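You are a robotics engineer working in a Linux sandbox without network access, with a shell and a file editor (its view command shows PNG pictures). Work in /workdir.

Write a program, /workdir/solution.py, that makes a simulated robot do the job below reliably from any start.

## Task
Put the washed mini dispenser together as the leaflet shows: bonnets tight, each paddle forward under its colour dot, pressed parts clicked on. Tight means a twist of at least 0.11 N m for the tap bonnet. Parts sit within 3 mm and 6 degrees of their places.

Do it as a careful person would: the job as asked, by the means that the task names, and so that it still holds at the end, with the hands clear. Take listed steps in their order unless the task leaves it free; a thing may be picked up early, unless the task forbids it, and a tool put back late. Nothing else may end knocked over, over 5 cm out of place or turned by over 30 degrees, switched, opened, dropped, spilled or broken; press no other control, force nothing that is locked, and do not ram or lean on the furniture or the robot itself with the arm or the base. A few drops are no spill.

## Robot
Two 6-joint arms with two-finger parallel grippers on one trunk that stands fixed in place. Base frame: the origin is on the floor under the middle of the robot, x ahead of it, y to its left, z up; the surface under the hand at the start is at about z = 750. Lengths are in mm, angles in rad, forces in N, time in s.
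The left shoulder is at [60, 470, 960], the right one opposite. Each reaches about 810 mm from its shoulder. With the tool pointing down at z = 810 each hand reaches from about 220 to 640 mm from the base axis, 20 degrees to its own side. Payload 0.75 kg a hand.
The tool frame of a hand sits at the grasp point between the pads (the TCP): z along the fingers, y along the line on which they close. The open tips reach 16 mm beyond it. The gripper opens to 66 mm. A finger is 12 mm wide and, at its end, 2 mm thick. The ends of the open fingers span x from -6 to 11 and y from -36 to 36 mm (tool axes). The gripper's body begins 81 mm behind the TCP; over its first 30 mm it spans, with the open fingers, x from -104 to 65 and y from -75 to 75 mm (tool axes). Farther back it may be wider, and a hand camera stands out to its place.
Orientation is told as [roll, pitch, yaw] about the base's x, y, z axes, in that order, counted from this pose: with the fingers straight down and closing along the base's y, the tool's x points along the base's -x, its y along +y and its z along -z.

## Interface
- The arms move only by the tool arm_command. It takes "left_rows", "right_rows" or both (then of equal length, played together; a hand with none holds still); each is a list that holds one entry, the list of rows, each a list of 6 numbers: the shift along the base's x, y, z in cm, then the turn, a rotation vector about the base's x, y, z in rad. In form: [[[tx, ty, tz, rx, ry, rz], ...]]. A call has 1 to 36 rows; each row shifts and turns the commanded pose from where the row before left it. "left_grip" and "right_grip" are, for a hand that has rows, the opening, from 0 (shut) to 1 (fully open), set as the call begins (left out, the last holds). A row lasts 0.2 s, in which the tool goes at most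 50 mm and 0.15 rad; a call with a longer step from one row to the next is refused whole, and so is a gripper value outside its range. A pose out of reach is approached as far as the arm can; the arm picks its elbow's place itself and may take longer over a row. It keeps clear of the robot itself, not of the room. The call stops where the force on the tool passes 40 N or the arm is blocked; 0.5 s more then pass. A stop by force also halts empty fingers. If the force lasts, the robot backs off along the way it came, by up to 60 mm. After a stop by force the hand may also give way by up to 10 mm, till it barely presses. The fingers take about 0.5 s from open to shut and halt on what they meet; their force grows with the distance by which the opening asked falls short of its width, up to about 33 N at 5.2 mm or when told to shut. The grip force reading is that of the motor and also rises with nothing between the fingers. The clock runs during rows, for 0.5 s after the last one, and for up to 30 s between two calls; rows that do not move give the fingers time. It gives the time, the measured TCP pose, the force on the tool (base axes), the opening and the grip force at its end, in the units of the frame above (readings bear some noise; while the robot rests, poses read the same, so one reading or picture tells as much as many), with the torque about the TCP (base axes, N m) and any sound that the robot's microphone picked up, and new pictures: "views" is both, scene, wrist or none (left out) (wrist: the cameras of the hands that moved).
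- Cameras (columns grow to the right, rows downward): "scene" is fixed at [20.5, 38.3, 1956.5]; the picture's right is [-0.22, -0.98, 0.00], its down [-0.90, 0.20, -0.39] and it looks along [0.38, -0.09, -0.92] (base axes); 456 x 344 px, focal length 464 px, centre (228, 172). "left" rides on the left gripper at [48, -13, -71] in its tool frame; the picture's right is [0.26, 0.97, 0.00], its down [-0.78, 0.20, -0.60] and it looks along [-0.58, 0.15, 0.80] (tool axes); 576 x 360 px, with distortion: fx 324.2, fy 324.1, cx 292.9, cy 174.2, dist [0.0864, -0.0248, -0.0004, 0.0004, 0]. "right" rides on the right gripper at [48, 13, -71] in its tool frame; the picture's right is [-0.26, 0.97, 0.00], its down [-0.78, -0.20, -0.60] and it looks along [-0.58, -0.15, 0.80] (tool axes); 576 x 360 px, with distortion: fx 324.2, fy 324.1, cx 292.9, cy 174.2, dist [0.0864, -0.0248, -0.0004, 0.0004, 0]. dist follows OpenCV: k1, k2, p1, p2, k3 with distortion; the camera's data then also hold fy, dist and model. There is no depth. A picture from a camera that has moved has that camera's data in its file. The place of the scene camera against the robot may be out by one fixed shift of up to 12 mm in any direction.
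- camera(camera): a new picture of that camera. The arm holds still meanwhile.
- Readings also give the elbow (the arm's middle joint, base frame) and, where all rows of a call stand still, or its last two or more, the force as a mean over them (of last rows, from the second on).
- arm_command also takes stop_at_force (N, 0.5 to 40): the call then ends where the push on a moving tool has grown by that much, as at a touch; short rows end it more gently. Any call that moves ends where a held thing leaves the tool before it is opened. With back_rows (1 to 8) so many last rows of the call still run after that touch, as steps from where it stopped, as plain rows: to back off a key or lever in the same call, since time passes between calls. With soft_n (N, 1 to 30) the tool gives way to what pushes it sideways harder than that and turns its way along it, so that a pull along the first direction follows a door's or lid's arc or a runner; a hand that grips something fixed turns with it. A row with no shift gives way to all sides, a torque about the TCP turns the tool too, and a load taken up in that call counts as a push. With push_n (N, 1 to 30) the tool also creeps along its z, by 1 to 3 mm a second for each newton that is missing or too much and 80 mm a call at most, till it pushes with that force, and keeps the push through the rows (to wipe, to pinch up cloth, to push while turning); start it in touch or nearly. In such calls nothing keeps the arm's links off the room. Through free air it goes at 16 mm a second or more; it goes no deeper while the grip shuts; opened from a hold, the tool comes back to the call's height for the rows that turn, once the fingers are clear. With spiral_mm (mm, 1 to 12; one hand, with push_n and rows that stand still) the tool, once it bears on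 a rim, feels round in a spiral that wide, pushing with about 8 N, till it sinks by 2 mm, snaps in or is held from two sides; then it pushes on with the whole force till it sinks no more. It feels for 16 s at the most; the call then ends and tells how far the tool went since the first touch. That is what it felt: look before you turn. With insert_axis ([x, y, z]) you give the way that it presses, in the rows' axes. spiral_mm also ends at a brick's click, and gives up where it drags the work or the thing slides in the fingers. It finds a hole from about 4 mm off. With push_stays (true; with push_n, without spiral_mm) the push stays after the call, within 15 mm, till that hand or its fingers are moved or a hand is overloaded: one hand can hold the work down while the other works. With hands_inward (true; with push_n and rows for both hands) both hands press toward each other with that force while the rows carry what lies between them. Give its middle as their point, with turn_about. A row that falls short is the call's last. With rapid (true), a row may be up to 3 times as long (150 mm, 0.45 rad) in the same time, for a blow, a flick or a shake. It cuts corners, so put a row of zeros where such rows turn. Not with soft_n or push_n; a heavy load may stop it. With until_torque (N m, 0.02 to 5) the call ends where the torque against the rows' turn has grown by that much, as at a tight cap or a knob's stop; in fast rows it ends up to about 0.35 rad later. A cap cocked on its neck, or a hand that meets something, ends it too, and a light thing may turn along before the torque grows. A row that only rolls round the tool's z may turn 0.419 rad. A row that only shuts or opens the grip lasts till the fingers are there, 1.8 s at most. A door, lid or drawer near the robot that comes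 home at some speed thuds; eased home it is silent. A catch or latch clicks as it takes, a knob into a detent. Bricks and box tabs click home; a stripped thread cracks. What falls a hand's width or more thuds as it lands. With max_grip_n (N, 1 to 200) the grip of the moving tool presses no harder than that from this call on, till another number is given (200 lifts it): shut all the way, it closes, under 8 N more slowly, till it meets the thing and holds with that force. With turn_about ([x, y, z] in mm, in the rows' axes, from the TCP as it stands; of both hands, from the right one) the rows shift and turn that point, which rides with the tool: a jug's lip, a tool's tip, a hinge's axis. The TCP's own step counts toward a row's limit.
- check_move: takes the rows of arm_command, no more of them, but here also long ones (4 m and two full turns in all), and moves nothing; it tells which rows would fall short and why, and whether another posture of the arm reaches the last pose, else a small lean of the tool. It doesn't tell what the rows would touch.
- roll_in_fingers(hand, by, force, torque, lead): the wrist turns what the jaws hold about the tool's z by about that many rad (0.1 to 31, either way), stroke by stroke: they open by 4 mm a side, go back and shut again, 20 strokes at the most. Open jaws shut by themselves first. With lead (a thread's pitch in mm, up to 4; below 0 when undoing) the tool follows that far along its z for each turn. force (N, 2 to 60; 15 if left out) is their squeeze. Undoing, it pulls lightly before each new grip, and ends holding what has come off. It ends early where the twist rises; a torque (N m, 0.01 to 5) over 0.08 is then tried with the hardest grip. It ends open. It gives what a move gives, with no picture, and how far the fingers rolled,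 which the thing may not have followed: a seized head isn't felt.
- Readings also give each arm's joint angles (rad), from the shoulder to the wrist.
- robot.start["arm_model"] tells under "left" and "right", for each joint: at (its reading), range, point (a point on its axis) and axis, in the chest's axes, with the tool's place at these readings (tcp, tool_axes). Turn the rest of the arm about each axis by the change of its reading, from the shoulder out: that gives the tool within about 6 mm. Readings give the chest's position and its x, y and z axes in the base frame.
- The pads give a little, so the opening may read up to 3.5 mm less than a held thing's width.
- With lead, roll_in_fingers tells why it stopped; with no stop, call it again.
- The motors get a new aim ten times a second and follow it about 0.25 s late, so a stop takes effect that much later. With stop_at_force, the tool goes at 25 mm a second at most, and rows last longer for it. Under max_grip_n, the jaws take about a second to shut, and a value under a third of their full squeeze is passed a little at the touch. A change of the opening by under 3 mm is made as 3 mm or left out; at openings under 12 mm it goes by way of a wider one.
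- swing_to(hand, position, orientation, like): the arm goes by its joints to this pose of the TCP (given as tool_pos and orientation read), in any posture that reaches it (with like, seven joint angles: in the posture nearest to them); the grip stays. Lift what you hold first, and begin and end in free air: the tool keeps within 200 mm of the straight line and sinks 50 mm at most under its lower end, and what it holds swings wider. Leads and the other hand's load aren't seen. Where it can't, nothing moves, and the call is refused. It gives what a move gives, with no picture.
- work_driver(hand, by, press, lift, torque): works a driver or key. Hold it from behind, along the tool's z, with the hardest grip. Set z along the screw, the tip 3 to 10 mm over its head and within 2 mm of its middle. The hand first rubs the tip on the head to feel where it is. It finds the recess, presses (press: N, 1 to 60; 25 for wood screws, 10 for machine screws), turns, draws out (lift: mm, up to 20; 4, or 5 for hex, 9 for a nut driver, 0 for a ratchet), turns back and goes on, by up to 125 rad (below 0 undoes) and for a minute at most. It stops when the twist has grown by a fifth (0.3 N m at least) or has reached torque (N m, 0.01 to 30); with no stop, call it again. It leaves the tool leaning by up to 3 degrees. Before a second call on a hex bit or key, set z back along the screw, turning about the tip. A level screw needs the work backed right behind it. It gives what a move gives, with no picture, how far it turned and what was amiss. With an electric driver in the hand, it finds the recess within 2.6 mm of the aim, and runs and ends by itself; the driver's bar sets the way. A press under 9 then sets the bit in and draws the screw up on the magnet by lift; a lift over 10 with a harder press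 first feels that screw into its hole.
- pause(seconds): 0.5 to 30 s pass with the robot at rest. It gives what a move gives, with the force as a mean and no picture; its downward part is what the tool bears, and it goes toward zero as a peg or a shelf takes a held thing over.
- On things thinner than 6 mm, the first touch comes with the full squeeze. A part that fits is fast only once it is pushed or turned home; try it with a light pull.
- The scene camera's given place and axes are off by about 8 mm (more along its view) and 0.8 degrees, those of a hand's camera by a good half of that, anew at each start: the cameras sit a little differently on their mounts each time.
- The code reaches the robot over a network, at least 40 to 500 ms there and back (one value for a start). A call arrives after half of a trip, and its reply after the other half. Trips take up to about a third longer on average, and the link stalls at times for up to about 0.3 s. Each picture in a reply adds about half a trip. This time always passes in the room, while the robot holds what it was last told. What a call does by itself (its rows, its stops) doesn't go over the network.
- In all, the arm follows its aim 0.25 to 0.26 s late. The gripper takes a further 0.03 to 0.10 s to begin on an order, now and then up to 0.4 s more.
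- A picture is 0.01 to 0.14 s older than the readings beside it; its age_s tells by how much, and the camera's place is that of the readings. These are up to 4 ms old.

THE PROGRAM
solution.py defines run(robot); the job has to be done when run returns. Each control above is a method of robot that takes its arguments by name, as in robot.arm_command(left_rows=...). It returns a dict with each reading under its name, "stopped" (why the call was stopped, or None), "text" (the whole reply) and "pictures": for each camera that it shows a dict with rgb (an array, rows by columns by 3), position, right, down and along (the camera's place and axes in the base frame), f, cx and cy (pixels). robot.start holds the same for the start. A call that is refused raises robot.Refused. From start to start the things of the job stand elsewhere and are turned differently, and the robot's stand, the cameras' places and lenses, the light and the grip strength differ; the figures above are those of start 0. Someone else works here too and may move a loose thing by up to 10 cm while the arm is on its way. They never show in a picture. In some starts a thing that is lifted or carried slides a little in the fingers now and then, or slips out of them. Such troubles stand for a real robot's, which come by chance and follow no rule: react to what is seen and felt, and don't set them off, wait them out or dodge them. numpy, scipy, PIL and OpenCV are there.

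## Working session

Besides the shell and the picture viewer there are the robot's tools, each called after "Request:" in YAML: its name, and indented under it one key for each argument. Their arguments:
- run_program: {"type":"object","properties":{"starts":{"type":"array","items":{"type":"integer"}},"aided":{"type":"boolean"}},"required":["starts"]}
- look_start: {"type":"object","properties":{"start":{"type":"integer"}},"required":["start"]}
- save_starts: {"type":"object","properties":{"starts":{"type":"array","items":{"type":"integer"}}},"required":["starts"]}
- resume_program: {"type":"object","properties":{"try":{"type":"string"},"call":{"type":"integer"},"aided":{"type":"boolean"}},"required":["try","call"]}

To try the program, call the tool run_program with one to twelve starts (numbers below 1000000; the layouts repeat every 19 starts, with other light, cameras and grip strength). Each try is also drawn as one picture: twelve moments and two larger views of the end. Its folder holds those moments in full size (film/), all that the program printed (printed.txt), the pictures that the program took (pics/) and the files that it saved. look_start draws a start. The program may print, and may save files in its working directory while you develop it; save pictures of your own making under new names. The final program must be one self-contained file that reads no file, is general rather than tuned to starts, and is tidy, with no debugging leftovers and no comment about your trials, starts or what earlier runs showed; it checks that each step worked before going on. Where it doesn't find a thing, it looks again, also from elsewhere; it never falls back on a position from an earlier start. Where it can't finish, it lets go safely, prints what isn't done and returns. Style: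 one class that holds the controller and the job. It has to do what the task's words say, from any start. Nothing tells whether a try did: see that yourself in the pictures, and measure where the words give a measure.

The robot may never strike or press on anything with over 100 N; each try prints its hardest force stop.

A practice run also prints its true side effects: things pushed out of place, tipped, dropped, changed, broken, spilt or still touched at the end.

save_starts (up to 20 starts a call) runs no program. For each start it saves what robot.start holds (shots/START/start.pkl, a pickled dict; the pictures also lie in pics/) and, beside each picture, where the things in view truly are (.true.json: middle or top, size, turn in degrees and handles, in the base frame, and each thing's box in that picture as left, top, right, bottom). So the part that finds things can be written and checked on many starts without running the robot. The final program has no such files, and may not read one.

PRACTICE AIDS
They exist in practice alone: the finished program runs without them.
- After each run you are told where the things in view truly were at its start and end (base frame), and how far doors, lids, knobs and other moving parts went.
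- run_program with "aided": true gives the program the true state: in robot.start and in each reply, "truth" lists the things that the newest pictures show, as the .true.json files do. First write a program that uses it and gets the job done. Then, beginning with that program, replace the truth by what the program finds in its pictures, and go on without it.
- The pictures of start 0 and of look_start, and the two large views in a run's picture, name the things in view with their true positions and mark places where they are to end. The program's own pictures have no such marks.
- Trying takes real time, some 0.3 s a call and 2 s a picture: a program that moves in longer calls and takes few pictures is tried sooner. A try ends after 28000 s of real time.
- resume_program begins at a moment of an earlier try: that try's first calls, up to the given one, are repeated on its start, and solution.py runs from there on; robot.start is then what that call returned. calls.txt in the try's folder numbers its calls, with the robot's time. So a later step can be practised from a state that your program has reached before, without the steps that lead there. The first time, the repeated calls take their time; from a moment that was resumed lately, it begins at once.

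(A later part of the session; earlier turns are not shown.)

```bash
cd /workdir && cat src/c_vis.py src/d_est.py
```

```text
# ---------------------------------------------------------------- pictures

CONTRAST = np.array([[0.33, 0.33, 0.33], [1.0, -1.0, 0.0], [-0.4, -0.4, 0.8]], np.float32)


def prepare(picture):
    """A picture with what the matching needs: smooth colours, and how they change at two scales."""
    rgb = picture["rgb"].astype(np.float32)
    view = Record(rgb=rgb, smooth=cv2.GaussianBlur(rgb, (0, 0), 0.6), dist=np.array(picture["dist"], float),
                  focal=np.array([picture["f"], picture["fy"]]), centre=np.array([picture["cx"], picture["cy"]]),
                  free=np.zeros(rgb.shape[:2], np.uint8), changes={})
    view.free[3:-3, 3:-3] = 1
    logs = np.log(view.smooth + 10)
    view.tint = logs[..., [0, 2]] - logs[..., [1]]
    for blur in (1.2, 2.5):
        colours = cv2.GaussianBlur(np.log(rgb + 15), (0, 0), blur) @ CONTRAST.T
        dy, dx = np.gradient(colours * 2.5 * blur, axis=(0, 1))
        view.changes[blur] = np.dstack([(dx * dx - dy * dy).sum(2), 2 * (dx * dy).sum(2)])
    return view


def project(view, points):
    """Pixels of points given in the camera's frame."""
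    flat = points[..., :2] / np.maximum(points[..., 2:], 1.0)
    r2 = np.minimum((flat ** 2).sum(-1, keepdims=True), 2.0)
    return flat * (1 + view.dist[0] * r2 + view.dist[1] * r2 * r2) * view.focal + view.centre


def sight(view, pixel):
    """The direction, in the camera's frame, that a pixel sees."""
    flat = (np.asarray(pixel, float) - view.centre) / view.focal
    for _ in range(5):
        flat = flat + (pixel - project(view, np.r_[flat, 1.0])) / view.focal
    return unit(np.r_[flat, 1.0])


def lookup(image, pixels):
    column = np.clip(pixels[..., 0] + 0.5, 0, image.shape[1] - 1).astype(int)
    return image[np.clip(pixels[..., 1] + 0.5, 0, image.shape[0] - 1).astype(int), column]


def hidden(points, faces, slack=1.2):
    """Which points lie behind one of the triangles; all in the camera's frame."""
    if not len(points):
        return np.zeros(0, bool)
    faces = faces[(np.linalg.det(faces) < -1e-3) & (faces[:, :, 2].max(1) > 1)]
    flat, corners = points[:, :2] / points[:, 2:], faces[:, :, :2] / np.maximum(faces[:, :, 2:], 1e-3)
    faces = faces[((corners.max(1) > flat.min(0)) & (corners.min(1) < flat.max(0))).all(1)]
    shares = inv(faces.swapaxes(1, 2)).astype(np.float32) @ points.T.astype(np.float32)
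    return ((shares.min(1) > -1e-5) & (shares.sum(1) > 1 + slack / norm(points, axis=1))).any(0)


def outline(view, shape, pose, blockers=(), count=300, spacing=3.0, masked=True):
    """Points on the edges of a model that should show, and their directions; pose and result in the camera's frame."""
    start, end, before, after = shape.edges.swapaxes(0, 1)
    toward = inv(pose)[:3, 3] - start
    first, second = (toward * before).sum(1) > 0, (toward * after).sum(1) > 0
    convex = (np.cross(before, after) * (end - start)).sum(1) > 0
    shown = np.where(first == second, first & shape.sharp, convex)
    start, end = carried(pose, start[shown]), carried(pose, end[shown])
    ahead = (start[:, 2] > 20) & (end[:, 2] > 20)
    start, end = start[ahead], end[ahead]
    length = np.r_[0, np.cumsum(np.minimum(norm(project(view, end) - project(view, start), axis=1), 300))]
    spacing = max(spacing, length[-1] / count / 2)
    where = np.interp(np.arange(spacing / 2, length[-1], spacing), length, np.arange(len(length)))
    index = where.astype(int)
    points = start[index] + (where - index)[:, None] * (end - start)[index]
    keep = lookup(view.free, project(view, points)) >= masked
    keep[keep] = ~hidden(points[keep], np.concatenate([carried(pose, shape.faces), *blockers]))
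    return points[keep], unit(end - start)[index][keep]


def across(view, points, directions):
    """Pixels of edge points, and the directions across the edge there."""
    pixels = project(view, points)
    along = unit(project(view, points + 0.1 * directions) - pixels)
    return pixels, along[:, ::-1] * [-1, 1]


def edginess(view, pixels, normals, blur):
    """From 0 to 1, how clearly the picture has an edge of that direction at those pixels."""
    doubled = np.c_[normals[:, 0] ** 2 - normals[:, 1] ** 2, 2 * normals[:, 0] * normals[:, 1]].astype(np.float32)
    change = lookup(view.changes[blur], pixels)
    size = np.sqrt(np.hypot(change[..., 0], change[..., 1])) + 1e-6
    agreement = np.maximum((change * doubled).sum(-1) / size ** 2, 0)
    return np.where(lookup(view.free, pixels) > 0, agreement ** 2 * size / (size + 0.12), 0.12)


def nearest_edges(view, pixels, normals, reach):
    """How far along each normal the best edge lies, and its contrast."""
    steps = np.arange(-reach - 1, reach + 1.01, 0.5)
    sideways = normals[:, None, None, ::-1] * [-1, 1] * np.array([-1.0, 0.0, 1.0])[:, None]
    line = pixels[:, None] + steps[:, None] * normals[:, None]
    grid = (line[:, :, None] + sideways).reshape(len(pixels), -1, 2).astype(np.float32)
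    colours = cv2.remap(view.smooth, grid, None, cv2.INTER_CUBIC).reshape(len(pixels), -1, 3, 3).mean(2)
    contrast = norm((colours[:, 2:] - colours[:, :-2]) @ CONTRAST.T, axis=2) / (colours.mean((1, 2)) + 15)[:, None]
    low, middle, high = contrast[:, :-2], contrast[:, 1:-1], contrast[:, 2:]
    peak = (middle >= low) & (middle >= high) & (lookup(view.free, line[:, 2:-2]) > 0)
    merit = peak * np.sqrt(middle) * np.exp(-0.5 * (steps[2:-2] / (0.7 * reach)) ** 2)
    best = np.arange(len(pixels)), merit.argmax(1)
    fine = 0.25 * (low - high)[best] / np.minimum((low - 2 * middle + high)[best], -1e-9)
    return steps[2:-2][best[1]] + np.clip(fine, -0.5, 0.5), (middle * peak)[best]


def pixel_slopes(view, points, pose):
    """How the pixels of a model's points move with a step of its pose."""
    by_point = np.stack([(project(view, points + 0.01 * axis) - project(view, points)) / 0.01 for axis in np.eye(3)], -1)
    return np.concatenate([by_point, np.cross((points - pose[:3, 3])[:, None], by_point)], -1)


def match(view, shape, guess, doubt, blockers=()):
    """Fits a model to the picture, from a guess of its pose in the camera's frame and that guess's covariance.

    Gives the step from the guess, its covariance, and the share of the outline that the picture bears out.
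    """
    step, random, root = np.zeros(6), np.random.default_rng(0), np.linalg.cholesky(doubt)
    points, directions = outline(view, shape, guess, blockers, count=150)
    if len(points) < 12:
        return None
    pixels, normals = across(view, points, directions)
    moves = pixel_slopes(view, points, guess) @ root
    spread, tries = np.sqrt(np.median((moves ** 2).sum((1, 2)))), np.zeros((1, 6))
    for width in (w for w in (1.3, 0.5, 0.25, 0.12, 0.06) if w * spread > 0.7):
        tries = np.vstack([tries, tries[random.integers(len(tries), size=1500)] + width * random.normal(size=(1500, 6))])
        places = pixels + (tries @ moves.reshape(-1, 6).T).reshape(len(tries), -1, 2)
        merit = edginess(view, places, normals, 2.5 if width * spread > 3 else 1.2).mean(1)
        tries = tries[np.argsort(0.004 * (tries ** 2).sum(1) - merit)[:12]]
        step = root @ tries[0]
    for reach in (4.0, 3.0, 2.0, 1.5):
        pose = nudged(guess, step)
        points, directions = outline(view, shape, pose, blockers)
        if len(points) < 12:
            return None
        pixels, normals = across(view, points, directions)
        gap, contrast = nearest_edges(view, pixels, normals, reach)
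        rows = np.einsum("ni,nij->nj", normals, pixel_slopes(view, points, pose))
        trust = contrast ** 2 / (contrast ** 2 + 0.04 ** 2) * min(1.0, 60 / len(points)) / 0.6 ** 2
        target = gap + rows @ step
        for _ in range(4):
            weight = trust / (1 + ((target - rows @ step) / (0.3 * reach)) ** 2)
            cover = inv(inv(doubt) + rows.T @ (rows * weight[:, None]))
            step = cover @ rows.T @ (weight * target)
    found = (np.abs(target - rows @ step) < 1.0) & (contrast > 0.02)
    return Record(step=step, cover=cover, share=found.mean(), count=len(points), surprise=norm(inv(root) @ step))


# ---------------------------------------------------------------- the controller and the job

ARM_DOUBT = np.r_[np.array([1.2, 0.7, 0.5, 2.5, 1.8, 2.2]) * DEG, 7, 7, 3]
WOBBLE = np.r_[[0.5] * 3, [0.12 * DEG] * 3]  # what the arm's error model leaves over; it changes with the posture
MOUNT_DOUBT = np.r_[[4.0] * 3, [0.5 * DEG] * 3]


def doubts(xy, z, tilt, yaw):
    return np.array([xy, xy, z, tilt * DEG, tilt * DEG, yaw * DEG])


class Thing(Record):
    """A thing is equal only to itself."""
    __eq__, __ne__, __hash__ = object.__eq__, object.__ne__, object.__hash__


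class Assembler:
    def __init__(self, robot):
        self.robot, self.reply = robot, robot.start
        self.state, self.cover, self.things = np.zeros(0), np.zeros((0, 0)), []
        self.left, self.right = self.add_arm("left"), self.add_arm("right")
        self.dispenser = self.add_thing("dispenser", dispenser_model())
        self.surroundings = self.add_thing("surroundings", surroundings_model())
        names = [*KINDS, "plunger", "spring", "bonnet"]
        self.parts = [self.add_thing(name, KINDS[name].shape, KINDS[name]) for name in sorted(names, key=names.index)]
        self.spare = self.add_unknowns(doubts(0.1, 0.1, 0.05, 0.05))

    # ------------------------------------------------------------ the filter

    def add_unknowns(self, doubt):
        index = len(self.state) + np.arange(len(doubt))
        self.state, self.cover = np.pad(self.state, (0, len(doubt))), np.pad(self.cover, (0, len(doubt)))
        self.cover[index, index] = np.square(doubt)
        return index

    def add_arm(self, name):
        arm = Record(name=name, parent=None, anchor=None, index=self.add_unknowns(np.r_[ARM_DOUBT, 3, 3, 3, WOBBLE[3:]]),
                     joints=self.read_joints(name), width=self.reply[name + "_gripper_width"])
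        self.state[arm.index[8]] = -4.0  # the arms hang a little lower than they read
        arm.white = np.zeros(2)
        self.restart(arm, 1.0)
        picture = self.reply["pictures"][name]
        axes = Rotation.from_matrix(np.array([picture["right"], picture["down"], picture["along"]]).T).as_rotvec()
        arm.camera = Record(parent=arm, index=self.add_unknowns(MOUNT_DOUBT),
                            anchor=inv(forward(arm.joints)[0]) @ frame(picture["position"] - SHOULDER[name], axes))
        return arm

    def add_thing(self, name, shape, kind=None):
        thing = Thing(name=name, shape=shape, kind=kind, parent=None, anchor=None, index=self.add_unknowns(np.ones(6)))
        self.things.append(thing)
        return thing

    def read_joints(self, name):
        """The six angles that move; those of the left arm are read as in a mirror."""
        return np.delete(self.reply[name + "_joint angles"], 2) * ([-1, 1, 1, -1, 1, -1] if name == "left" else 1)

    def put(self, thing, pose, doubt, parent=None):
        """Starts a thing's estimate anew, at a pose in its parent's frame."""
        thing.anchor, thing.parent = pose, parent
        self.state[thing.index] = self.cover[thing.index] = self.cover[:, thing.index] = 0
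        self.loosen(thing, doubt)

    def loosen(self, thing, doubt):
        self.cover[thing.index, thing.index] += np.square(doubt)

    def note_joints(self, arm, joints):
        """Takes a new reading; the farther the arm went, the less is known of its wobble."""
        went, index = norm(joints - arm.joints), arm.index[9:]
        kept = np.exp(-went / 0.5 - min(went / 0.02, 0.15))
        self.state[index] *= kept
        self.cover[index] *= kept
        self.cover[:, index] *= kept
        self.cover[index, index] += (1 - kept ** 2) * WOBBLE ** 2
        arm.joints = joints

    def where(self, thing, state=None):
        """The true pose of an arm's tool, a camera or a thing."""
        own = (self.state if state is None else state)[thing.index]
        if thing.anchor is None:
            return nudged(forward(thing.joints + own[:6])[0], own[9:] + np.r_[SHOULDER[thing.name] + own[6:9], 0, 0, 0])
        pose = nudged(thing.anchor, own)
        return pose if thing.parent is None else self.where(thing.parent, state) @ pose

    def seen_from(self, camera, thing):
        """A thing's pose in a camera's frame, and how that changes with the filter's state."""
        index, links = set(), [camera, thing]
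        for link in links:
            index.update(link.index)
            links += [link.parent] if link.parent else []
        index = sorted(index)

        def relative(values):
            state = self.state.copy()
            state[index] = values
            return inv(self.where(camera, state)) @ self.where(thing, state)

        pose, jacobian = relative(self.state[index]), np.zeros((6, len(self.state)))
        jacobian[:, index] = slopes(lambda values: step_to(pose, relative(values)), self.state[index])
        return pose, jacobian

    def learn(self, view, thing, fitter):
        """Lets the fitter correct a thing's expected pose in a picture, and spreads that over the filter's state."""
        guess, jacobian = self.seen_from(view.arm.camera, thing)
        doubt = jacobian @ self.cover @ jacobian.T + np.diag(doubts(0.03, 0.03, 0.02, 0.02) ** 2)
        fit = fitter(guess, doubt)
        if fit:
            gain = self.cover @ jacobian.T @ inv(doubt)
            change = gain @ fit.step
            self.state += change
            self.state += gain @ step_to(inv(self.where(view.arm.camera)) @ self.where(thing), nudged(guess, fit.step))
            self.cover += np.diag((0.03 * change) ** 2) - gain @ (doubt - fit.cover) @ gain.T
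            self.cover = (self.cover + self.cover.T) / 2
        return fit

    def observe(self, view, thing, least=0.55):
        """Whether a thing shows where it is expected; if so, its estimate and the arm's get better."""
        def fitter(guess, doubt):
            fit = self.last_fit = match(view, thing.shape, guess, doubt, self.blockers(view, thing))
            return fit if fit and fit.share > least and fit.surprise < 6 else None
        return self.learn(view, thing, fitter) is not None

    def blockers(self, view, but):
        if but.parent is view.arm:
            return []
        into = inv(self.where(view.arm.camera))
        return [carried(into @ self.where(thing), thing.shape.faces) for thing in self.things
                if thing not in (but, self.surroundings) and thing.anchor is not None]

    # ------------------------------------------------------------ looking

    def take_view(self, arm):
        view = prepare(self.reply["pictures"][arm.name])
        view.arm = arm
        return view

    def snap(self, arm):
        self.send(arm, np.zeros((1, 6)), views="wrist")
        view = self.take_view(arm)
        self.mask_fingers(view)
        return view

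    def mask_fingers(self, view):
        into = inv(self.where(view.arm.camera)) @ self.where(view.arm)
        for side in (1, -1):
            corners = carried(into, finger(view.arm.width, side, 0.8).faces).reshape(-1, 3)
            cv2.fillConvexPoly(view.free, cv2.convexHull(project(view, corners[corners[:, 2] > 3]).astype(np.int32)), 0)

    def calibrate_camera(self, view):
        """The fingers in a picture tell how the camera sits on the hand."""
        fingers = Record(parent=view.arm, anchor=np.eye(4), index=self.spare, shape=finger_edges(view.arm.width))
        return self.observe(view, fingers)
```

```bash
cd /workdir && cat src/e_mov.py src/g_hnd.py
```

```text
    # ------------------------------------------------------------ moving

    def joints_for(self, arm, poses):
        """The joint readings at which the tool truly has this pose, or these."""
        own = self.state[arm.index]
        return inverse(frame(-SHOULDER[arm.name] - own[6:9] - own[9:12]) @ poses) - own[:6]

    def send(self, arm, steps, grip=None, **options):
        """One call of the arm, with its readings taken in."""
        options[arm.name + "_rows"] = [(np.array(steps) * [0.1, 0.1, 0.1, 1, 1, 1]).tolist()]
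        if grip is not None:
            options[arm.name + "_grip"] = grip / 66
        self.reply = self.robot.arm_command(**options)
        self.note_joints(arm, self.read_joints(arm.name))
        arm.width = self.reply[arm.name + "_gripper_width"]
        if self.reply["stopped"]:
            self.restart(arm, 2.5)
        return not self.reply["stopped"]

    @staticmethod
    def restart(arm, doubt):
        """The command is now about where the arm is."""
        arm.aim, arm.trend, arm.aim_cover = command(arm.joints), np.zeros(6), np.diag((doubt * AIM_DOUBT) ** 2)

    @staticmethod
    def adapt(arm, trend):
        """Joints that have just slid freely, each its way, tell where the commanded pose truly is."""
        def aim(change):
            return inverse(frame(change[:3]) @ forward(arm.aim)[0] @ frame(turn=change[3:]))

        rows, slid = slopes(aim, np.zeros(6)), trend != 0
        cover = arm.aim_cover + np.diag((0.06 * AIM_DOUBT) ** 2)
        gain = cover @ rows[slid].T @ inv(rows[slid] @ cover @ rows[slid].T + np.diag(SLIP[slid] ** 2))
        arm.aim = aim(gain @ np.clip(command(arm.joints, trend) - arm.aim, -0.06, 0.06)[slid])
        arm.aim_cover = cover - gain @ rows[slid] @ cover

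    def drive(self, arm, aims, pace=32.0, rest=2, **options):
        """Commands the joints through these rows of angles, easing into the last. False if it was stopped."""
        steps = []
        for first, last in zip([arm.aim, *aims], aims):
            poses = forward(np.linspace(first, last, 9))[0]
            span = 8 * max(norm(step_to(a, b).reshape(2, 3), axis=1) @ [1, 60] for a, b in zip(poses, poses[1:]))
            count = int(max(span / pace, norm(last - first) / 0.13)) + 1
            shares = np.linspace(0, 1, count + 1)
            if last is aims[-1] and span > 6:
                shares = np.r_[shares[:-1], 1 - np.array([0.4, 0.12, 0]) / count]
            poses = forward(first + shares[:, None] * (last - first))[0]
            steps += [step_to(a, b) for a, b in zip(poses, poses[1:])]
        steps, arm.aim = steps + [np.zeros(6)] * rest, aims[-1]
        return all(self.send(arm, steps[at:at + 36], **options) for at in range(0, len(steps), 36))

    def follow(self, arm, path, **options):
        """Goes through rows of joint angles, each joint commanded ahead by its friction. False if it was stopped."""
        aims, before, went = [], arm.joints, np.zeros(6)
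        for joints in path:
            trend = np.where(np.abs(joints - before) > 0.4 * SLIP, np.sign(joints - before), 0)
            if (trend != arm.trend)[1:3].any():
                aims.append(command(before, 0.7 * trend))
            aims.append(command(joints, trend))
            went = np.where(trend == arm.trend, went, 0) + np.abs(joints - before)
            before, arm.trend = joints, trend
        arrived = self.drive(arm, aims, **options)
        if arrived:
            self.adapt(arm, arm.trend * (went > 3 * SLIP))
        return arrived

    def relax(self, arm):
        """Takes the push off the tool, and leaves it where it is."""
        arm.trend = np.zeros(6)
        return self.drive(arm, [command(arm.joints)], pace=8.0, rest=1)

    def leverage(self, arm, joints, point):
        """How a point of the tool shifts with each joint."""
        return slopes(lambda q: carried(forward(q)[0], point), joints + self.state[arm.index[:6]])

    def above(self, arm, tool, point, height):
        """The joint angles from which steering a point of the tool down that far gives this pose."""
        joints = self.joints_for(arm, tool)
        joints[FINE] += np.linalg.solve(self.leverage(arm, joints, point)[:, FINE], height * UP)
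        return joints

    def steer(self, arm, point, place, force=None, **options):
        """Aims a point of the tool at a place near by and no higher; in touch, to push with that force there.

        It turns few joints, as each of them sticks and slips by about a millimetre.
        """
        lever, error = self.leverage(arm, arm.joints, point), place - carried(self.where(arm), point)
        for used in (FINE, [1, 0, 4]):
            change = np.zeros(6)
            change[used] = np.linalg.solve(lever[:, used], error)
            if change[1] < 1e-3:
                change[1], change[used[1:]] = 0, np.linalg.solve(lever[:2, used[1:]], error[:2])
            if abs(change[3]) < 0.009:
                break
        change = np.clip(change, -0.12, 0.12) * (np.abs(change) > [1e-3, 0, 0, 2.6e-3, 2.6e-3, 0])
        before, trend = arm.joints, np.sign(change)
        trend[1] = 1 if change[1] or force is not None else 0.4
        change[3:5] = trend[3:5] * np.maximum(np.abs(change[3:5]) - 1.7e-3, 2.6e-3)
        aim = command(before + change, trend) + (0 if force is None else lever.T @ force / STIFFNESS)
        ready = arm.aim.copy()
        ready[1] = min(aim[1], command(before, 0.6)[1])
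        aims, arm.trend = [ready, aim] if ready[1] > arm.aim[1] + 0.004 else [aim], trend
        arrived = self.drive(arm, aims, **{"pace": 3.0, **options})
        if arrived and force is None:
            self.adapt(arm, np.sign(arm.joints - before) * (np.abs(arm.joints - before) > 2.5e-3))
        return arrived

    def settle(self, arm, point, place, within=0.65, tries=5):
        """Steers through free air till the point is over the place; gives how far to the side it still is."""
        for attempt in range(tries + 1):
            error = place - carried(self.where(arm), point)
            if (norm(error[:2]) < within and error[2] > -1.5) or attempt == tries or norm(error) > 50:
                return norm(error[:2])
            self.steer(arm, point, place)

    def grip(self, arm, width, **options):
        return self.send(arm, np.zeros((1, 6)), grip=width, **options)

    # ------------------------------------------------------------ planning

    def obstacles(self, arm, but=()):
        """All that the arm has to keep off, as a tree of points."""
        other = self.left if arm is self.right else self.right
        points = [carried(self.where(thing), thing.shape.points) for thing in self.things
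                  if thing.anchor is not None and thing.parent is not arm and thing not in but]
        return cKDTree(np.vstack(points + [carried(self.where(other), PALM_POINTS)]), balanced_tree=False)

    def clearances(self, arm, joints, tree, width, load=None):
        """For each row of joint angles, the room to spare round the arm and its load; negative where out of reach."""
        own = self.state[arm.index]
        base = SHOULDER[arm.name] + own[6:9]
        tools, elbows = forward(joints + own[:6])
        points, gaps = hand_points(width, nudged(arm.camera.anchor, self.state[arm.camera.index]))
        if load is not None:
            points, gaps = np.vstack([points, load]), np.r_[gaps, np.zeros(len(load))]
        points = carried(tools, points) + base
        wrists = tools[:, :3, 3] - HAND * tools[:, :3, 2]
        forearms = np.linspace(elbows, wrists, 8).swapaxes(0, 1) + base
        room = np.minimum(tree.query(points, distance_upper_bound=25)[0], points[..., 2] - TABLE) - gaps
        room = np.minimum(room.min(1), tree.query(forearms, distance_upper_bound=70)[0].min(1) - 50)
        return np.where(((joints > JOINT_LOW) & (joints < JOINT_HIGH)).all(1), np.minimum(room, 20), -99)

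    def load_of(self, arm):
        held = [thing for thing in self.things if thing.parent is arm]
        if held:
            points = held[0].shape.points
            return carried(inv(self.where(arm)) @ self.where(held[0]), points[::len(points) // 500 + 1])

    def route(self, arm, goal):
        """A clear way by the joints to these joint angles, going up and back as far as needed, or None."""
        tree, load, start = self.obstacles(arm), self.load_of(arm), arm.joints

        def vias(joints):
            tool = forward(joints)[0]
            back = -unit(tool[:3, 3] * [1, 1, 0])
            return [joints] + [np.clip(inverse(frame(up * UP + draw * back) @ tool), JOINT_LOW + 0.03, JOINT_HIGH - 0.03)
                               for up, draw in ((50, 0), (50, 50), (120, 20), (110, 110), (200, 70), (320, 150))]

        def length(a, b):
            return norm((b - a) * [550, 550, 350, 120, 200, 60])

        spare = self.clearances(arm, np.clip([start, goal], JOINT_LOW + 1e-3, JOINT_HIGH - 1e-3), tree, arm.width, load)
        known = {}

        def clear(a, b):
            key = a.tobytes(), b.tobytes()
            if key not in known and length(a, b) > 1:
                way = np.clip(np.linspace(a, b, int(length(a, b) / 18) + 3)[1:], JOINT_LOW + 1e-3, JOINT_HIGH - 1e-3)
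                need = [min(15, spare[0] - 1 + 0.1 * length(q, start), spare[1] - 1 + 0.1 * length(q, goal)) for q in way]
                known[key] = (self.clearances(arm, way, tree, arm.width, load) >= need).all()
            return known.get(key, True)

        ways = [[start, out, back, goal] for out, back in product(vias(start), vias(goal))]
        for way in sorted(ways, key=lambda w: sum(map(length, w, w[1:]))):
            if all(map(clear, way, way[1:])):
                return [b for a, b in zip(way, way[1:]) if length(a, b) > 1] or [goal]
        return None

    def travel(self, arm, goal, **options):
        way = self.route(arm, goal)
        return way is not None and self.follow(arm, way, **options)

    def glide(self, arm, goal, **options):
        """Takes the tool to a pose along a straight line."""
        here = self.where(arm)
        step = step_to(here, goal)
        shares = np.linspace(0, 1, int(max(norm(step[:3]) / 20, norm(step[3:]) / 0.1)) + 2)
        path = self.joints_for(arm, np.array([nudged(here, share * step) for share in shares]))
        return self.follow(arm, np.clip(path[1:] - path[0] + arm.joints, JOINT_LOW - 0.1, JOINT_HIGH + 0.03), **options)

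    def viewpoint(self, arm, target, distance, slope, azimuth, low=0.15):
        """The tool pose from which the camera sees the target between the open fingers, low by that share."""
        mount = inv(self.where(arm)) @ self.where(arm.camera)
        ray = mount[:3, :3] @ unit(np.array([0.05 if arm is self.left else -0.05, -low, 1.0]))
        tool = tool_axes(azimuth, 0) @ spun(np.arctan2(ray[1], -ray[0]))
        tool = frame(turn=np.cross(UP, spun(azimuth)[:3, 0]) * (slope - np.arcsin(ray[2]))) @ tool
        tool[:3, 3] = target - tool[:3, :3] @ (mount[:3, 3] + distance * ray)
        return tool

    def look(self, arm, target, distance, slope, swing=0.0, low=0.15):
        """A picture of a place from about that far, that steep, and swung that far from the shoulder's side; or None."""
        azimuth, tree = heading(target - SHOULDER[arm.name]) + swing, self.obstacles(arm)
        changes = sorted(product((0, 25, 50, 90, 140), (0, -8, 8, -16, -26), (0, 15, -15, 35, -35)),
                         key=lambda c: c[0] / 3 + abs(c[1]) + abs(c[2]) / 2)
        poses = [self.viewpoint(arm, target, distance + more, slope + steeper * DEG, azimuth + aside * DEG, low)
                 for more, steeper, aside in changes]
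        for joints in self.joints_for(arm, np.array(poses)):
            if self.clearances(arm, joints[None], tree, arm.width, self.load_of(arm))[0] > 12 and self.travel(arm, joints):
                return self.snap(arm)
        return None

    def park(self, arm):
        side = np.sign(SHOULDER[arm.name][1])
        return self.travel(arm, self.joints_for(arm, frame((300, 450 * side, 1080)) @ tool_axes(0, 0.2)))

    # ------------------------------------------------------------ handling parts

    def merits(self, arm, tools, width, tree):
        """How well the arm can take each of these tool poses; minus infinity where it can't."""
        joints = self.joints_for(arm, tools)
        merit = np.full(len(tools), -np.inf)
        able = ((joints > JOINT_LOW + 0.02) & (joints < JOINT_HIGH - 0.02)).all(1) & (np.abs(joints[:, 5]) < 2.2)
        if able.any():
            q, room = joints[able], self.clearances(arm, joints[able], tree, width)
            merit[able] = np.where(room > 0, np.minimum(room, 4) - np.maximum([1.1, 0.75] - q[:, [2, 4]], 0) @ [8, 12]
                                   - 1.0 * np.abs(q[:, 3]) - 0.7 * np.abs(q[:, 5]), -np.inf)
        return merit

    def resting(self, part):
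        """A loose part's pose, set level."""
        pose = self.where(part)
        return frame(carried(pose, part.kind.hold)) @ spun(heading(pose[:2, 0])) @ frame(-part.kind.hold)

    def plan(self, arm, part, start, goals):
        """The best way to take a part from one pose to any of these: merit, tool pose at the start, and goal; or None."""
        kind, tree = part.kind, self.obstacles(arm, but=[part])
        azimuths = [-90 * DEG, 90 * DEG] if part.name == "pan" else [0, np.pi] if part.name == "grille" else (
            np.arange(-45, 46, 15) * DEG if kind.turns else [0])
        spins = np.array([spun(angle) for angle in np.linspace(0, 2 * np.pi, kind.turns or 24, endpoint=False)])
        starts, ends = start @ spins, np.concatenate([goal @ spins for goal in goals])
        around = cKDTree(np.vstack([tree.data, carried(start, part.shape.points)]), balanced_tree=False)
        best = None
        for azimuth, lean in product(azimuths, LEANS):
            grasp = frame(kind.hold) @ tool_axes(azimuth, lean) @ frame(-PINCH)
            there = self.merits(arm, ends @ grasp, kind.width + 7, tree)
            if there.max() > -np.inf:
                here = self.merits(arm, starts @ grasp, opening(part), around)
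                merit = here.max() + there.max() - 3 * lean
                if merit > (best.merit if best else -np.inf):
                    best = Record(merit=merit, tool=starts[here.argmax()] @ grasp, goal=ends[there.argmax()], grasp=grasp)
        return best

    def take(self, arm, part, plan):
        """Picks a part up. False, with the hand empty and clear, if the part wasn't there or didn't stay."""
        offset = inv(self.resting(part)) @ plan.tool
        back = raised(plan.tool @ frame((0, 0, -32)), 14)
        if not self.travel(arm, self.joints_for(arm, back), grip=66):
            return False
        view = self.snap(arm)
        if not self.observe(view, part):
            return False
        self.review(view, [other for other in self.parts if other is not part and other.parent is None])
        tool = self.resting(part) @ offset
        self.follow(arm, [self.above(arm, tool, PINCH, 16)], grip=opening(part), pace=12.0)
        self.steer(arm, PINCH, carried(tool, PINCH) + 2 * UP)
        self.settle(arm, PINCH, carried(tool, PINCH), within=1.0, tries=2)
        self.log('at grasp', step_to(self.where(arm), tool) * DG)
        self.grip(arm, 0, max_grip_n=SQUEEZE.get(part.name, 200))
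        self.log('width', arm.width, self.reply[arm.name + '_grip_force'])
        held = inv(self.where(arm)) @ self.where(part)
        if not part.kind.turns:
            held = held @ spun(heading(held[1, :2]) - np.pi / 2)
        part.shape = part.kind.pinched
        held[1, 3] -= carried(held, part.kind.hold)[1]
        self.put(part, held, np.r_[1.0, 0.5, 0.7, np.array([2, 3, 2]) * DEG], arm)
        self.glide(arm, raised(self.where(arm), 35), pace=10.0)
        return self.observe(self.snap(arm), part)

    def tool_for(self, arm, part, pose):
        """The tool's pose that gives the held part this pose."""
        return pose @ inv(self.where(part)) @ self.where(arm)
```

```bash
cd /workdir && cat src/f_fnd.py dev/devkit.py dev/xc.py dev/x6.py dev/mk.sh dev/v.sh dev/ed.py
```

```text
    # ------------------------------------------------------------ finding things

    def on_level(self, view, pixel, height):
        """Where a pixel's line of sight meets a level."""
        camera = self.where(view.arm.camera)
        ray = camera[:3, :3] @ sight(view, pixel)
        return camera[:3, 3] + ray * (height - camera[2, 3]) / min(ray[2], -0.02)

    def spot_dispenser(self, view):
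        """Looks for the red dot with the blue dot beside it, and for the rest of the dispenser round them."""
        dots, blobs = np.array(list(DOTS.values())), []
        for strength in (view.tint[..., 0], view.tint[..., 1] - view.tint[..., 0]):
            _, _, stats, centres = cv2.connectedComponentsWithStats(np.uint8(strength > 0.4) & view.free)
            blobs.append(centres[(stats[:, 4] > 25) & (stats[:, 4] < 1200)])
        for pixels in product(*blobs):
            red, blue = (self.on_level(view, pixel, TABLE + dots[0, 2]) for pixel in pixels)
            yaw = heading(red - blue) - np.pi / 2
            if abs(norm(red - blue) / norm(dots[0] - dots[1]) - 1) > 0.3 or abs(yaw) > 0.8:
                continue

            def through_dots(guess, doubt):
                points = carried(guess, dots)
                rows = pixel_slopes(view, points, guess).reshape(4, 6)
                cover = inv(inv(doubt) + rows.T @ rows)
                return Record(step=cover @ rows.T @ (pixels - project(view, points)).ravel(), cover=cover)

            before = self.state.copy(), self.cover.copy()
            self.put(self.dispenser, frame((red + blue) / 2, yaw * UP) @ frame(-dots.mean(0)), doubts(60, 0.01, 0.01, 15))
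            self.learn(view, self.dispenser, through_dots)
            if self.observe(view, self.dispenser, least=0.75):
                return True
            (self.state, self.cover), self.dispenser.anchor = before, None
        return False

    def find_dispenser(self, arm):
        for y, azimuth in ((-75, 0), (-75, -0.3), (-75, 0.3), (-220, 0), (40, 0)):
            pose = self.viewpoint(arm, np.array([200, y, 1150]), 0, 35 * DEG, azimuth, low=0.3)
            if self.travel(arm, self.joints_for(arm, pose)) and self.spot_dispenser(self.snap(arm)):
                return True
        return False

    def calibrate(self, arm, swings):
        """Pictures of the dispenser from several postures tell the arm's errors."""
        seen = 0
        for spot, distance, slope, swing in swings:
            view = self.look(arm, carried(self.where(self.dispenser), spot), distance, slope * DEG, swing * DEG)
            if view is not None and self.observe(view, self.dispenser):
                bright = view.tint[view.smooth[..., 1] > np.median(view.smooth[..., 1])]
                seen += 1
                arm.white += (np.median(bright, axis=0) - arm.white) / seen
        return seen

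    def likeness(self, view, part, pixels):
        """From 0 to 1, how well the picture has the part's colour at those pixels."""
        off = norm(lookup(view.tint, pixels) - view.arm.white - part.kind.tint, axis=-1)
        return np.exp(-0.5 * (off / (0.09 + 0.25 * norm(part.kind.tint))) ** 2) * lookup(view.free, pixels)

    def sightings(self, view, part):
        """Free places on the table where the picture has the part's colour and outline, the likeliest first."""
        shape, camera, floor = part.shape, self.where(view.arm.camera), TRAY_FLOOR + part.kind.floor
        into, size = inv(camera), (shape.high - shape.low)[:2].min()
        spacing = np.clip(size / 9, 2.0, 5.0)
        places = np.mgrid[-400:400:spacing, -400:400:spacing, 0:1].reshape(3, -1).T + [*camera[:2, 3], floor]
        seen = carried(into, places)
        places = places[(seen[:, 2] > 40) & (norm(seen, axis=1) < 270 + 4 * size)
                        & (lookup(view.free, project(view, seen)) > 0)]
        taken = np.vstack([carried(self.where(thing), thing.shape.points) for thing in self.things
                           if thing is not part and thing.anchor is not None and thing.parent is None])
        places = places[np.isinf(cKDTree(taken).query(places + 8 * UP, distance_upper_bound=9)[0])]
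        found = []
        for yaw in np.arange(0, 360 / part.kind.turns, 9) if part.kind.turns else [0]:
            rest = spun(yaw * DEG)
            probes = carried(into, places[:, None] + carried(rest, part.kind.probes))
            colour = self.likeness(view, part, project(view, probes)).mean(1)
            spots, colour = places[colour > 0.4], colour[colour > 0.4]
            cells = np.unique(np.round(spots / 90), axis=0, return_inverse=True)[1].ravel()
            for group, fitting in ((spots[cells == cell], colour[cells == cell]) for cell in set(cells)):
                middle = group.mean(0)
                points, directions = outline(view, shape, into @ frame(middle) @ rest, count=25, masked=False)
                pixels = project(view, points + ((group - middle) @ into[:3, :3].T)[:, None])
                merit = edginess(view, pixels, across(view, points, directions)[1], 2.5 if size > 22 else 1.2).mean(1)
                merit *= np.sqrt(fitting)
                found += [(merit[best], frame(group[best]) @ rest) for best in np.argsort(-merit)[:40]]
        chosen = []
        for merit, pose in sorted(found, key=lambda item: -item[0]):
            if merit > 0.15 and all(norm(pose[:3, 3] - other[:3, 3]) > 10 for other in chosen) and len(chosen) < 4:
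                chosen.append(pose)
        return chosen

    def search(self, view, part):
        """Whether the part is anywhere in the picture; if so, its estimate starts anew there."""
        doubt = doubts(4, 1.5, 2, 7 if part.kind.turns else 0.1)
        best, into = (0.7 if part.name == "spring" else 0.8, None), inv(self.where(view.arm.camera))
        for pose in self.sightings(view, part):
            axes = np.kron(np.eye(2), into[:3, :3])
            fit = match(view, part.shape, into @ pose, axes @ np.diag(doubt ** 2) @ axes.T, self.blockers(view, part))
            whole = len(outline(view, part.shape, into @ pose, masked=False)[0])
            self.last_fit = fit
            if fit and fit.count > 0.7 * whole and fit.share > best[0]:
                best = fit.share, inv(into) @ nudged(into @ pose, fit.step)
        if best[1] is None:
            return False
        self.put(part, frame((*best[1][:2, 3], TRAY_FLOOR + part.kind.floor)) @ spun(heading(best[1][:2, 0])), doubt)
        if not self.observe(view, part):
            part.anchor = None
        return part.anchor is not None

    def survey(self, arm, spots, parts):
        """Looks at one spot after another till all these parts are found."""
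        for spot in spots:
            if all(part.anchor is not None for part in parts):
                break
            view = self.look(arm, spot, 250, 62 * DEG)
            if view is not None:
                self.review(view, [part for part in self.parts if part.parent is None])
                for part in parts:
                    if part.anchor is None:
                        self.search(view, part)
        return all(part.anchor is not None for part in parts)

    def shown(self, view, thing):
        """The share of a thing's outline that should show in a picture."""
        pose = inv(self.where(view.arm.camera)) @ self.where(thing)
        whole = outline(view, thing.shape, pose, masked=False)[0]
        return len(outline(view, thing.shape, pose, self.blockers(view, thing))[0]) / max(len(whole), 25)

    def review(self, view, things):
        """Corrects the estimates of those things that show well; gives the ones that aren't where they were."""
        return [thing for thing in things
                if thing.anchor is not None and self.shown(view, thing) > 0.6 and not self.observe(view, thing)]


import pickle, time, traceback, os
np.set_printoptions(linewidth=200, suppress=True, precision=2)
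DG = np.array([1, 1, 1, 57.3, 57.3, 57.3])


class Saver(pickle.Pickler):
    def persistent_id(s, o): return 'Thing' if o is Thing else None


class Loader(pickle.Unpickler):
    def persistent_load(s, i): return Thing


class Counted:
    def __init__(s, robot):
        s.robot, s.start, s.Refused, s.n, s.calls, s.truth, s.owner = robot, robot.start, robot.Refused, 0, [], {}, None
        s.note(robot.start)

    def note(s, r):
        for t in r.get('truth') or []:
            L = s.truth.setdefault(t['name'], [])
            L[:] = [u for u in L if np.linalg.norm(np.subtract(u['centre'], t['centre'])) > 12 and t['name'] in ('tap spring', 'tap plunger', 'tap bonnet', 'parts tray')][-3:] + [t]

    def __getattr__(s, name):
        f = getattr(s.robot, name)
        def g(**kw):
            t = time.time(); r = f(**kw); s.n += 1; s.note(r)
            s.calls.append(dict(n=s.n, name=name, kw=kw, real=time.time() - t, reply={k: v for k, v in r.items() if k != 'pictures'}))
            for l in r['text'].split('\n'):
                if s.owner and not l.startswith(('t:', 'left_', 'right_', 'chest', 'right joints', 'left joints', 'taken', 'stops so far')): s.owner.log('   >>', l[:300])
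            return r
        return g


class Dev(Assembler):
    def __init__(s, robot):
        s.pics = []; s.tag = ''; s.t0 = time.time(); s.lines = open('dev.txt', 'w')
        super().__init__(Counted(robot))

    def log(s, *a):
        print(f"[{s.robot.n} {time.time()-s.t0:.0f}s]", *a, file=s.lines, flush=True)

    def take_view(s, arm):
        v = super().take_view(arm); picture = s.reply['pictures'][arm.name]; v.no = len(s.pics)
        s.pics.append(dict(tag=s.tag, h=arm.name, pic=picture, n=s.robot.n, width=arm.width, joints=arm.joints, cam=s.where(arm.camera), tool=s.where(arm), fits=[],
                           things={i: s.where(t) for i, t in enumerate(s.things) if t.anchor is not None}, truth=s.robot.calls[-1]['reply'].get('truth') if s.robot.calls else None))
        return v

    def observe(s, view, thing, *a, **k):
        ok = super().observe(view, thing, *a, **k); f = s.last_fit; name = getattr(thing, 'name', 'fingers')
        s.log('pic', view.no, view.arm.name, name, 'OK' if ok else 'NO', f and f"share {f.share:.2f} n {f.count} surprise {f.surprise:.1f} step {f.step*DG}")
        s.pics[view.no]['fits'].append((name, ok, inv(s.where(view.arm.camera)) @ s.where(thing)))
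        s.pics[view.no]['cam'] = s.where(view.arm.camera); s.pics[view.no]['tool'] = s.where(view.arm)
        return ok

    def state_of(s, tag, arm, part=None, goal=None):
        r = s.reply
        s.log(tag, 'F', np.array(r[arm.name + '_contact_force']), 'w', arm.width, 'q3 %.2f' % arm.joints[2], 'lag', ((arm.aim - command(arm.joints)) * 1e3).round(),
              *(['part', step_to(goal, s.where(part)) * DG] if part else []), 'Tz', r[arm.name + '_torque'][2], s.true(part.name, s.where(part)[:3, 3]) if part else '', '')

    def true(s, name, near=None):
        L = [t for t in s.reply.get('truth') or [] if name in t['name']]
        if near is not None: L = sorted(L, key=lambda t: norm(t['centre'] - near))[:1]
        return ' '.join(f"<{t['centre']} yaw {t['yaw']} tilt {t['tilt']} z {t['foot_top_z']}>" for t in L)

    def checkpoint(s, name):
        d = {k: v for k, v in vars(s).items() if k not in ('robot', 'pics', 'lines', 't0', 'last_fit')}
        Saver(open(f'cp_{s.robot.n}.pkl', 'wb')).dump(d); s.log('CHECKPOINT', name, s.robot.n)

    def dump(s):
        pickle.dump(dict(pics=s.pics, calls=s.robot.calls, start=s.robot.start), open('log.pkl', 'wb'))


def run(robot):
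    if globals().get('RESUME'):
        j = Dev.__new__(Dev); j.pics = []; j.t0 = time.time(); j.lines = open('dev.txt', 'w'); j.robot = Counted(robot)
        vars(j).update(Loader(open('/workdir/runs/' + RESUME + '.pkl', 'rb')).load()); j.robot.n = int(RESUME.split('_')[-1])
        for p in j.parts: p.kind = KINDS[p.name]; p.shape = p.kind.shape
        j.dispenser.shape = dispenser_model()
    else:
        j = Dev(robot)
    j.robot.owner = j
    try:
        experiment(j)
    except Exception:
        traceback.print_exc(); j.log(traceback.format_exc())
    j.dump(); print('calls', j.robot.n, 'pics', len(j.pics), 'real', round(time.time() - j.t0))
def setup(j):
    R, L = j.right, j.left
    for arm in (R, L): j.calibrate_camera(j.take_view(arm))
    j.log('park', j.park(L))
    j.log('find', j.find_dispenser(R), j.where(j.dispenser)[:3, 3])
    j.calibrate(R, [((-30, 0, 200), 250, 55, 15), ((-70, 0, 170), 220, 30, -45), ((-70, 0, 170), 220, 45, 15), ((-70, 0, 150), 230, 60, -30)])
    D = j.where(j.dispenser); j.put(j.surroundings, D, doubts(.1, .1, .01, .01))
    j.log('survey', j.survey(R, carried(D, [(20, -290, 10), (-120, -230, 10), (-120, -370, 10), (-60, -300, 10), (20, -200, 10), (20, -390, 10)]), j.parts[4:]))
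    for p in j.parts:
        if p.anchor is not None: j.log(p.name, (inv(j.where(j.dispenser)) @ j.where(p))[:3, 3])
    j.checkpoint('surveyed')

def over(j, R, part, home, entry):
    """home: seat pose in D; entry: height over the seat where it first meets"""
    seat = lambda: j.where(j.dispenser) @ home
    plan = j.plan(R, part, j.resting(part), [seat()]); j.log('plan', plan.merit, j.joints_for(R, plan.tool), np.arccos(-plan.tool[2, 2]) / DEG)
    j.log('take', j.take(R, part, plan)); assert part.parent is R
    spin = inv(seat()) @ plan.goal; home = home @ spun(heading(spin[:2, 0]))
    point = lambda: (inv(j.where(R)) @ j.where(part))[:3, 3]
    tool = lambda h: j.tool_for(R, part, raised(seat(), h))
    assert j.travel(R, j.above(R, tool(entry - 3), point(), 28))
    v = j.snap(R); j.observe(v, part); j.observe(v, j.dispenser); j.state_of('seen', R, part, seat())
    j.follow(R, [j.above(R, tool(entry - 3), point(), 14)], pace=5.0); j.state_of('lower', R, part, seat())
    j.steer(R, point(), seat()[:3, 3] + (entry + 5) * UP); j.state_of('steered', R, part, seat())
    v = j.snap(R); j.observe(v, part); j.observe(v, j.dispenser); j.state_of('seen', R, part, seat())
    for k in range(5):
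        j.steer(R, point(), seat()[:3, 3] + (entry + 3) * UP); j.state_of('settle', R, part, seat())
        if norm(step_to(seat(), j.where(part))[:2]) < 0.65: break
    return home, seat, point

def letgo(j, R, part, home):
    j.relax(R); j.state_of('relaxed', R, part, j.where(j.dispenser) @ home)
    j.grip(R, part.kind.width + 14); part.shape = part.kind.shape; j.put(part, home, doubts(1, 4, 2, .1), j.dispenser)
    j.glide(R, raised(j.where(R) @ frame((0, 0, -15)), 25), pace=10.0); j.grip(R, 66)
    v = j.snap(R); j.observe(v, j.dispenser); j.observe(v, part); j.log('rest', step_to(j.where(j.dispenser) @ home, j.where(part)) * DG)

RESUME='015_start0/cp_113'
def experiment(j):
    R = j.right
    part, tap = [p for p in j.parts if p.name == 'bonnet'][0], TAPS['blue']
    SQUEEZE['bonnet'] = 12
    home, seat, point = over(j, R, part, frame(tap - 12 * UP), 24)
    j.checkpoint('over')
    for h, f in ((17, 0), (12, 0), (8, 2), (6, 4), (4, 6)):
        j.steer(R, point(), seat()[:3, 3] + h * UP, -f * UP); j.state_of(f'down {h}', R, part, seat())
    v = j.snap(R); j.observe(v, part)
    j.checkpoint('on')
#!/bin/bash
cd /workdir; cat src/[a-y]_*.py dev/devkit.py dev/xc.py dev/$1.py > solution.py; python3 -c "import solution"
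#!/bin/bash
# v.sh RUN [from-pattern] : compact log
sed -n "/${2:-.}/,\$p" /workdir/runs/$1/dev.txt | cut -c1-230 | sed 's/  */ /g; s/\[ /[/g; s/ \]/]/g; s/ [0-9]*s\]/]/' | grep -v "${3:-dispenser OK}"
def edit(f,*pairs):
    f='/workdir/'+f; s=open(f).read()
    for a,b in pairs:
        assert a in s,(f,a)
        s=s.replace(a,b)
    open(f,'w').write(s)
def between(f,a,b,new):
    f='/workdir/'+f; s=open(f).read(); i=s.index(a); k=s.index(b,i) if b else len(s)
    open(f,'w').write(s[:i]+new+s[k:])
```

```bash
cd /workdir && ls runs/016_start0 runs/016_start0/pics && cat dev/s1.py dev/s3.py && ls shots | head -30 && python3 dev/s1.py 016_start0 0:5 3
```

```text
runs/016_start0:
calls.txt
cp_128.pkl
cp_134.pkl
dev.txt
film
film.png
log.pkl
pics
printed.txt
solution.py

runs/016_start0/pics:
143_right.json
143_right.png
146_right.json
146_right.png
153_right.json
153_right.png
156_right.json
156_right.png
159_right.json
159_right.png
167_right.json
167_right.png
exec(open('/workdir/dev/load.py').read())
log=pickle.load(open(sys.argv[1] if sys.argv[1].endswith('pkl') else f'/workdir/runs/{sys.argv[1]}/log.pkl','rb'))
P=log['pics']
idx=[int(a) for a in sys.argv[2].split(',')] if ',' in sys.argv[2] else list(range(*[int(a) for a in sys.argv[2].split(':')]))
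cols=int(sys.argv[3]) if len(sys.argv)>3 else 3
L=[]
for i in idx:
    im=P[i]['pic']['rgb'].astype(np.float32); im=255*np.clip(im/np.percentile(im,99.7),0,1)**0.85
    L.append(np.ascontiguousarray(im.astype(np.uint8)[::-1,::-1]))
tile(L,cols,labels=[f"{i} {P[i]['tag']} n{P[i]['n']}" for i in idx])
# s3.py RUN idx,idx,... [cols] [zoomname] : pictures with the fitted models drawn
exec(open('/workdir/dev/load.py').read())
log=pickle.load(open(f'/workdir/runs/{sys.argv[1]}/log.pkl','rb')); P=log['pics']
idx=[int(a) for a in sys.argv[2].split(',')] if ':' not in sys.argv[2] else list(range(*[int(a) for a in sys.argv[2].split(':')]))
cols=int(sys.argv[3]) if len(sys.argv)>3 else 2
zn=sys.argv[4] if len(sys.argv)>4 else None
DM=dispenser_model(); L=[]; lab=[]
for i in idx:
    p=P[i]; v=prepare(p['pic'])
    items=[(KINDS[n].pinched if T[2,3]<135 and n=='plunger' else KINDS[n].shape if n in KINDS else DM,T,()) for n,ok,T in p['fits'] if n!='fingers']
    if zn:
        for n,ok,T in p['fits']:
            if n==zn: L+=[zoom(v,KINDS[n].shape,T,size=300,pad=1.5,show=False),zoom(v,KINDS[n].shape,T,size=300,pad=1.5)]; lab+=[f"{i} n{p['n']}",ok]; break
    else: L.append(overlay(v,items,scale=1 if len(idx)>2 else 1.5)); lab.append(f"{i} n{p['n']}")
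tile(L,cols,labels=lab)
0
1
10
11
12
13
14
15
16
17
18
2
3
4
5
6
7
8
9
```

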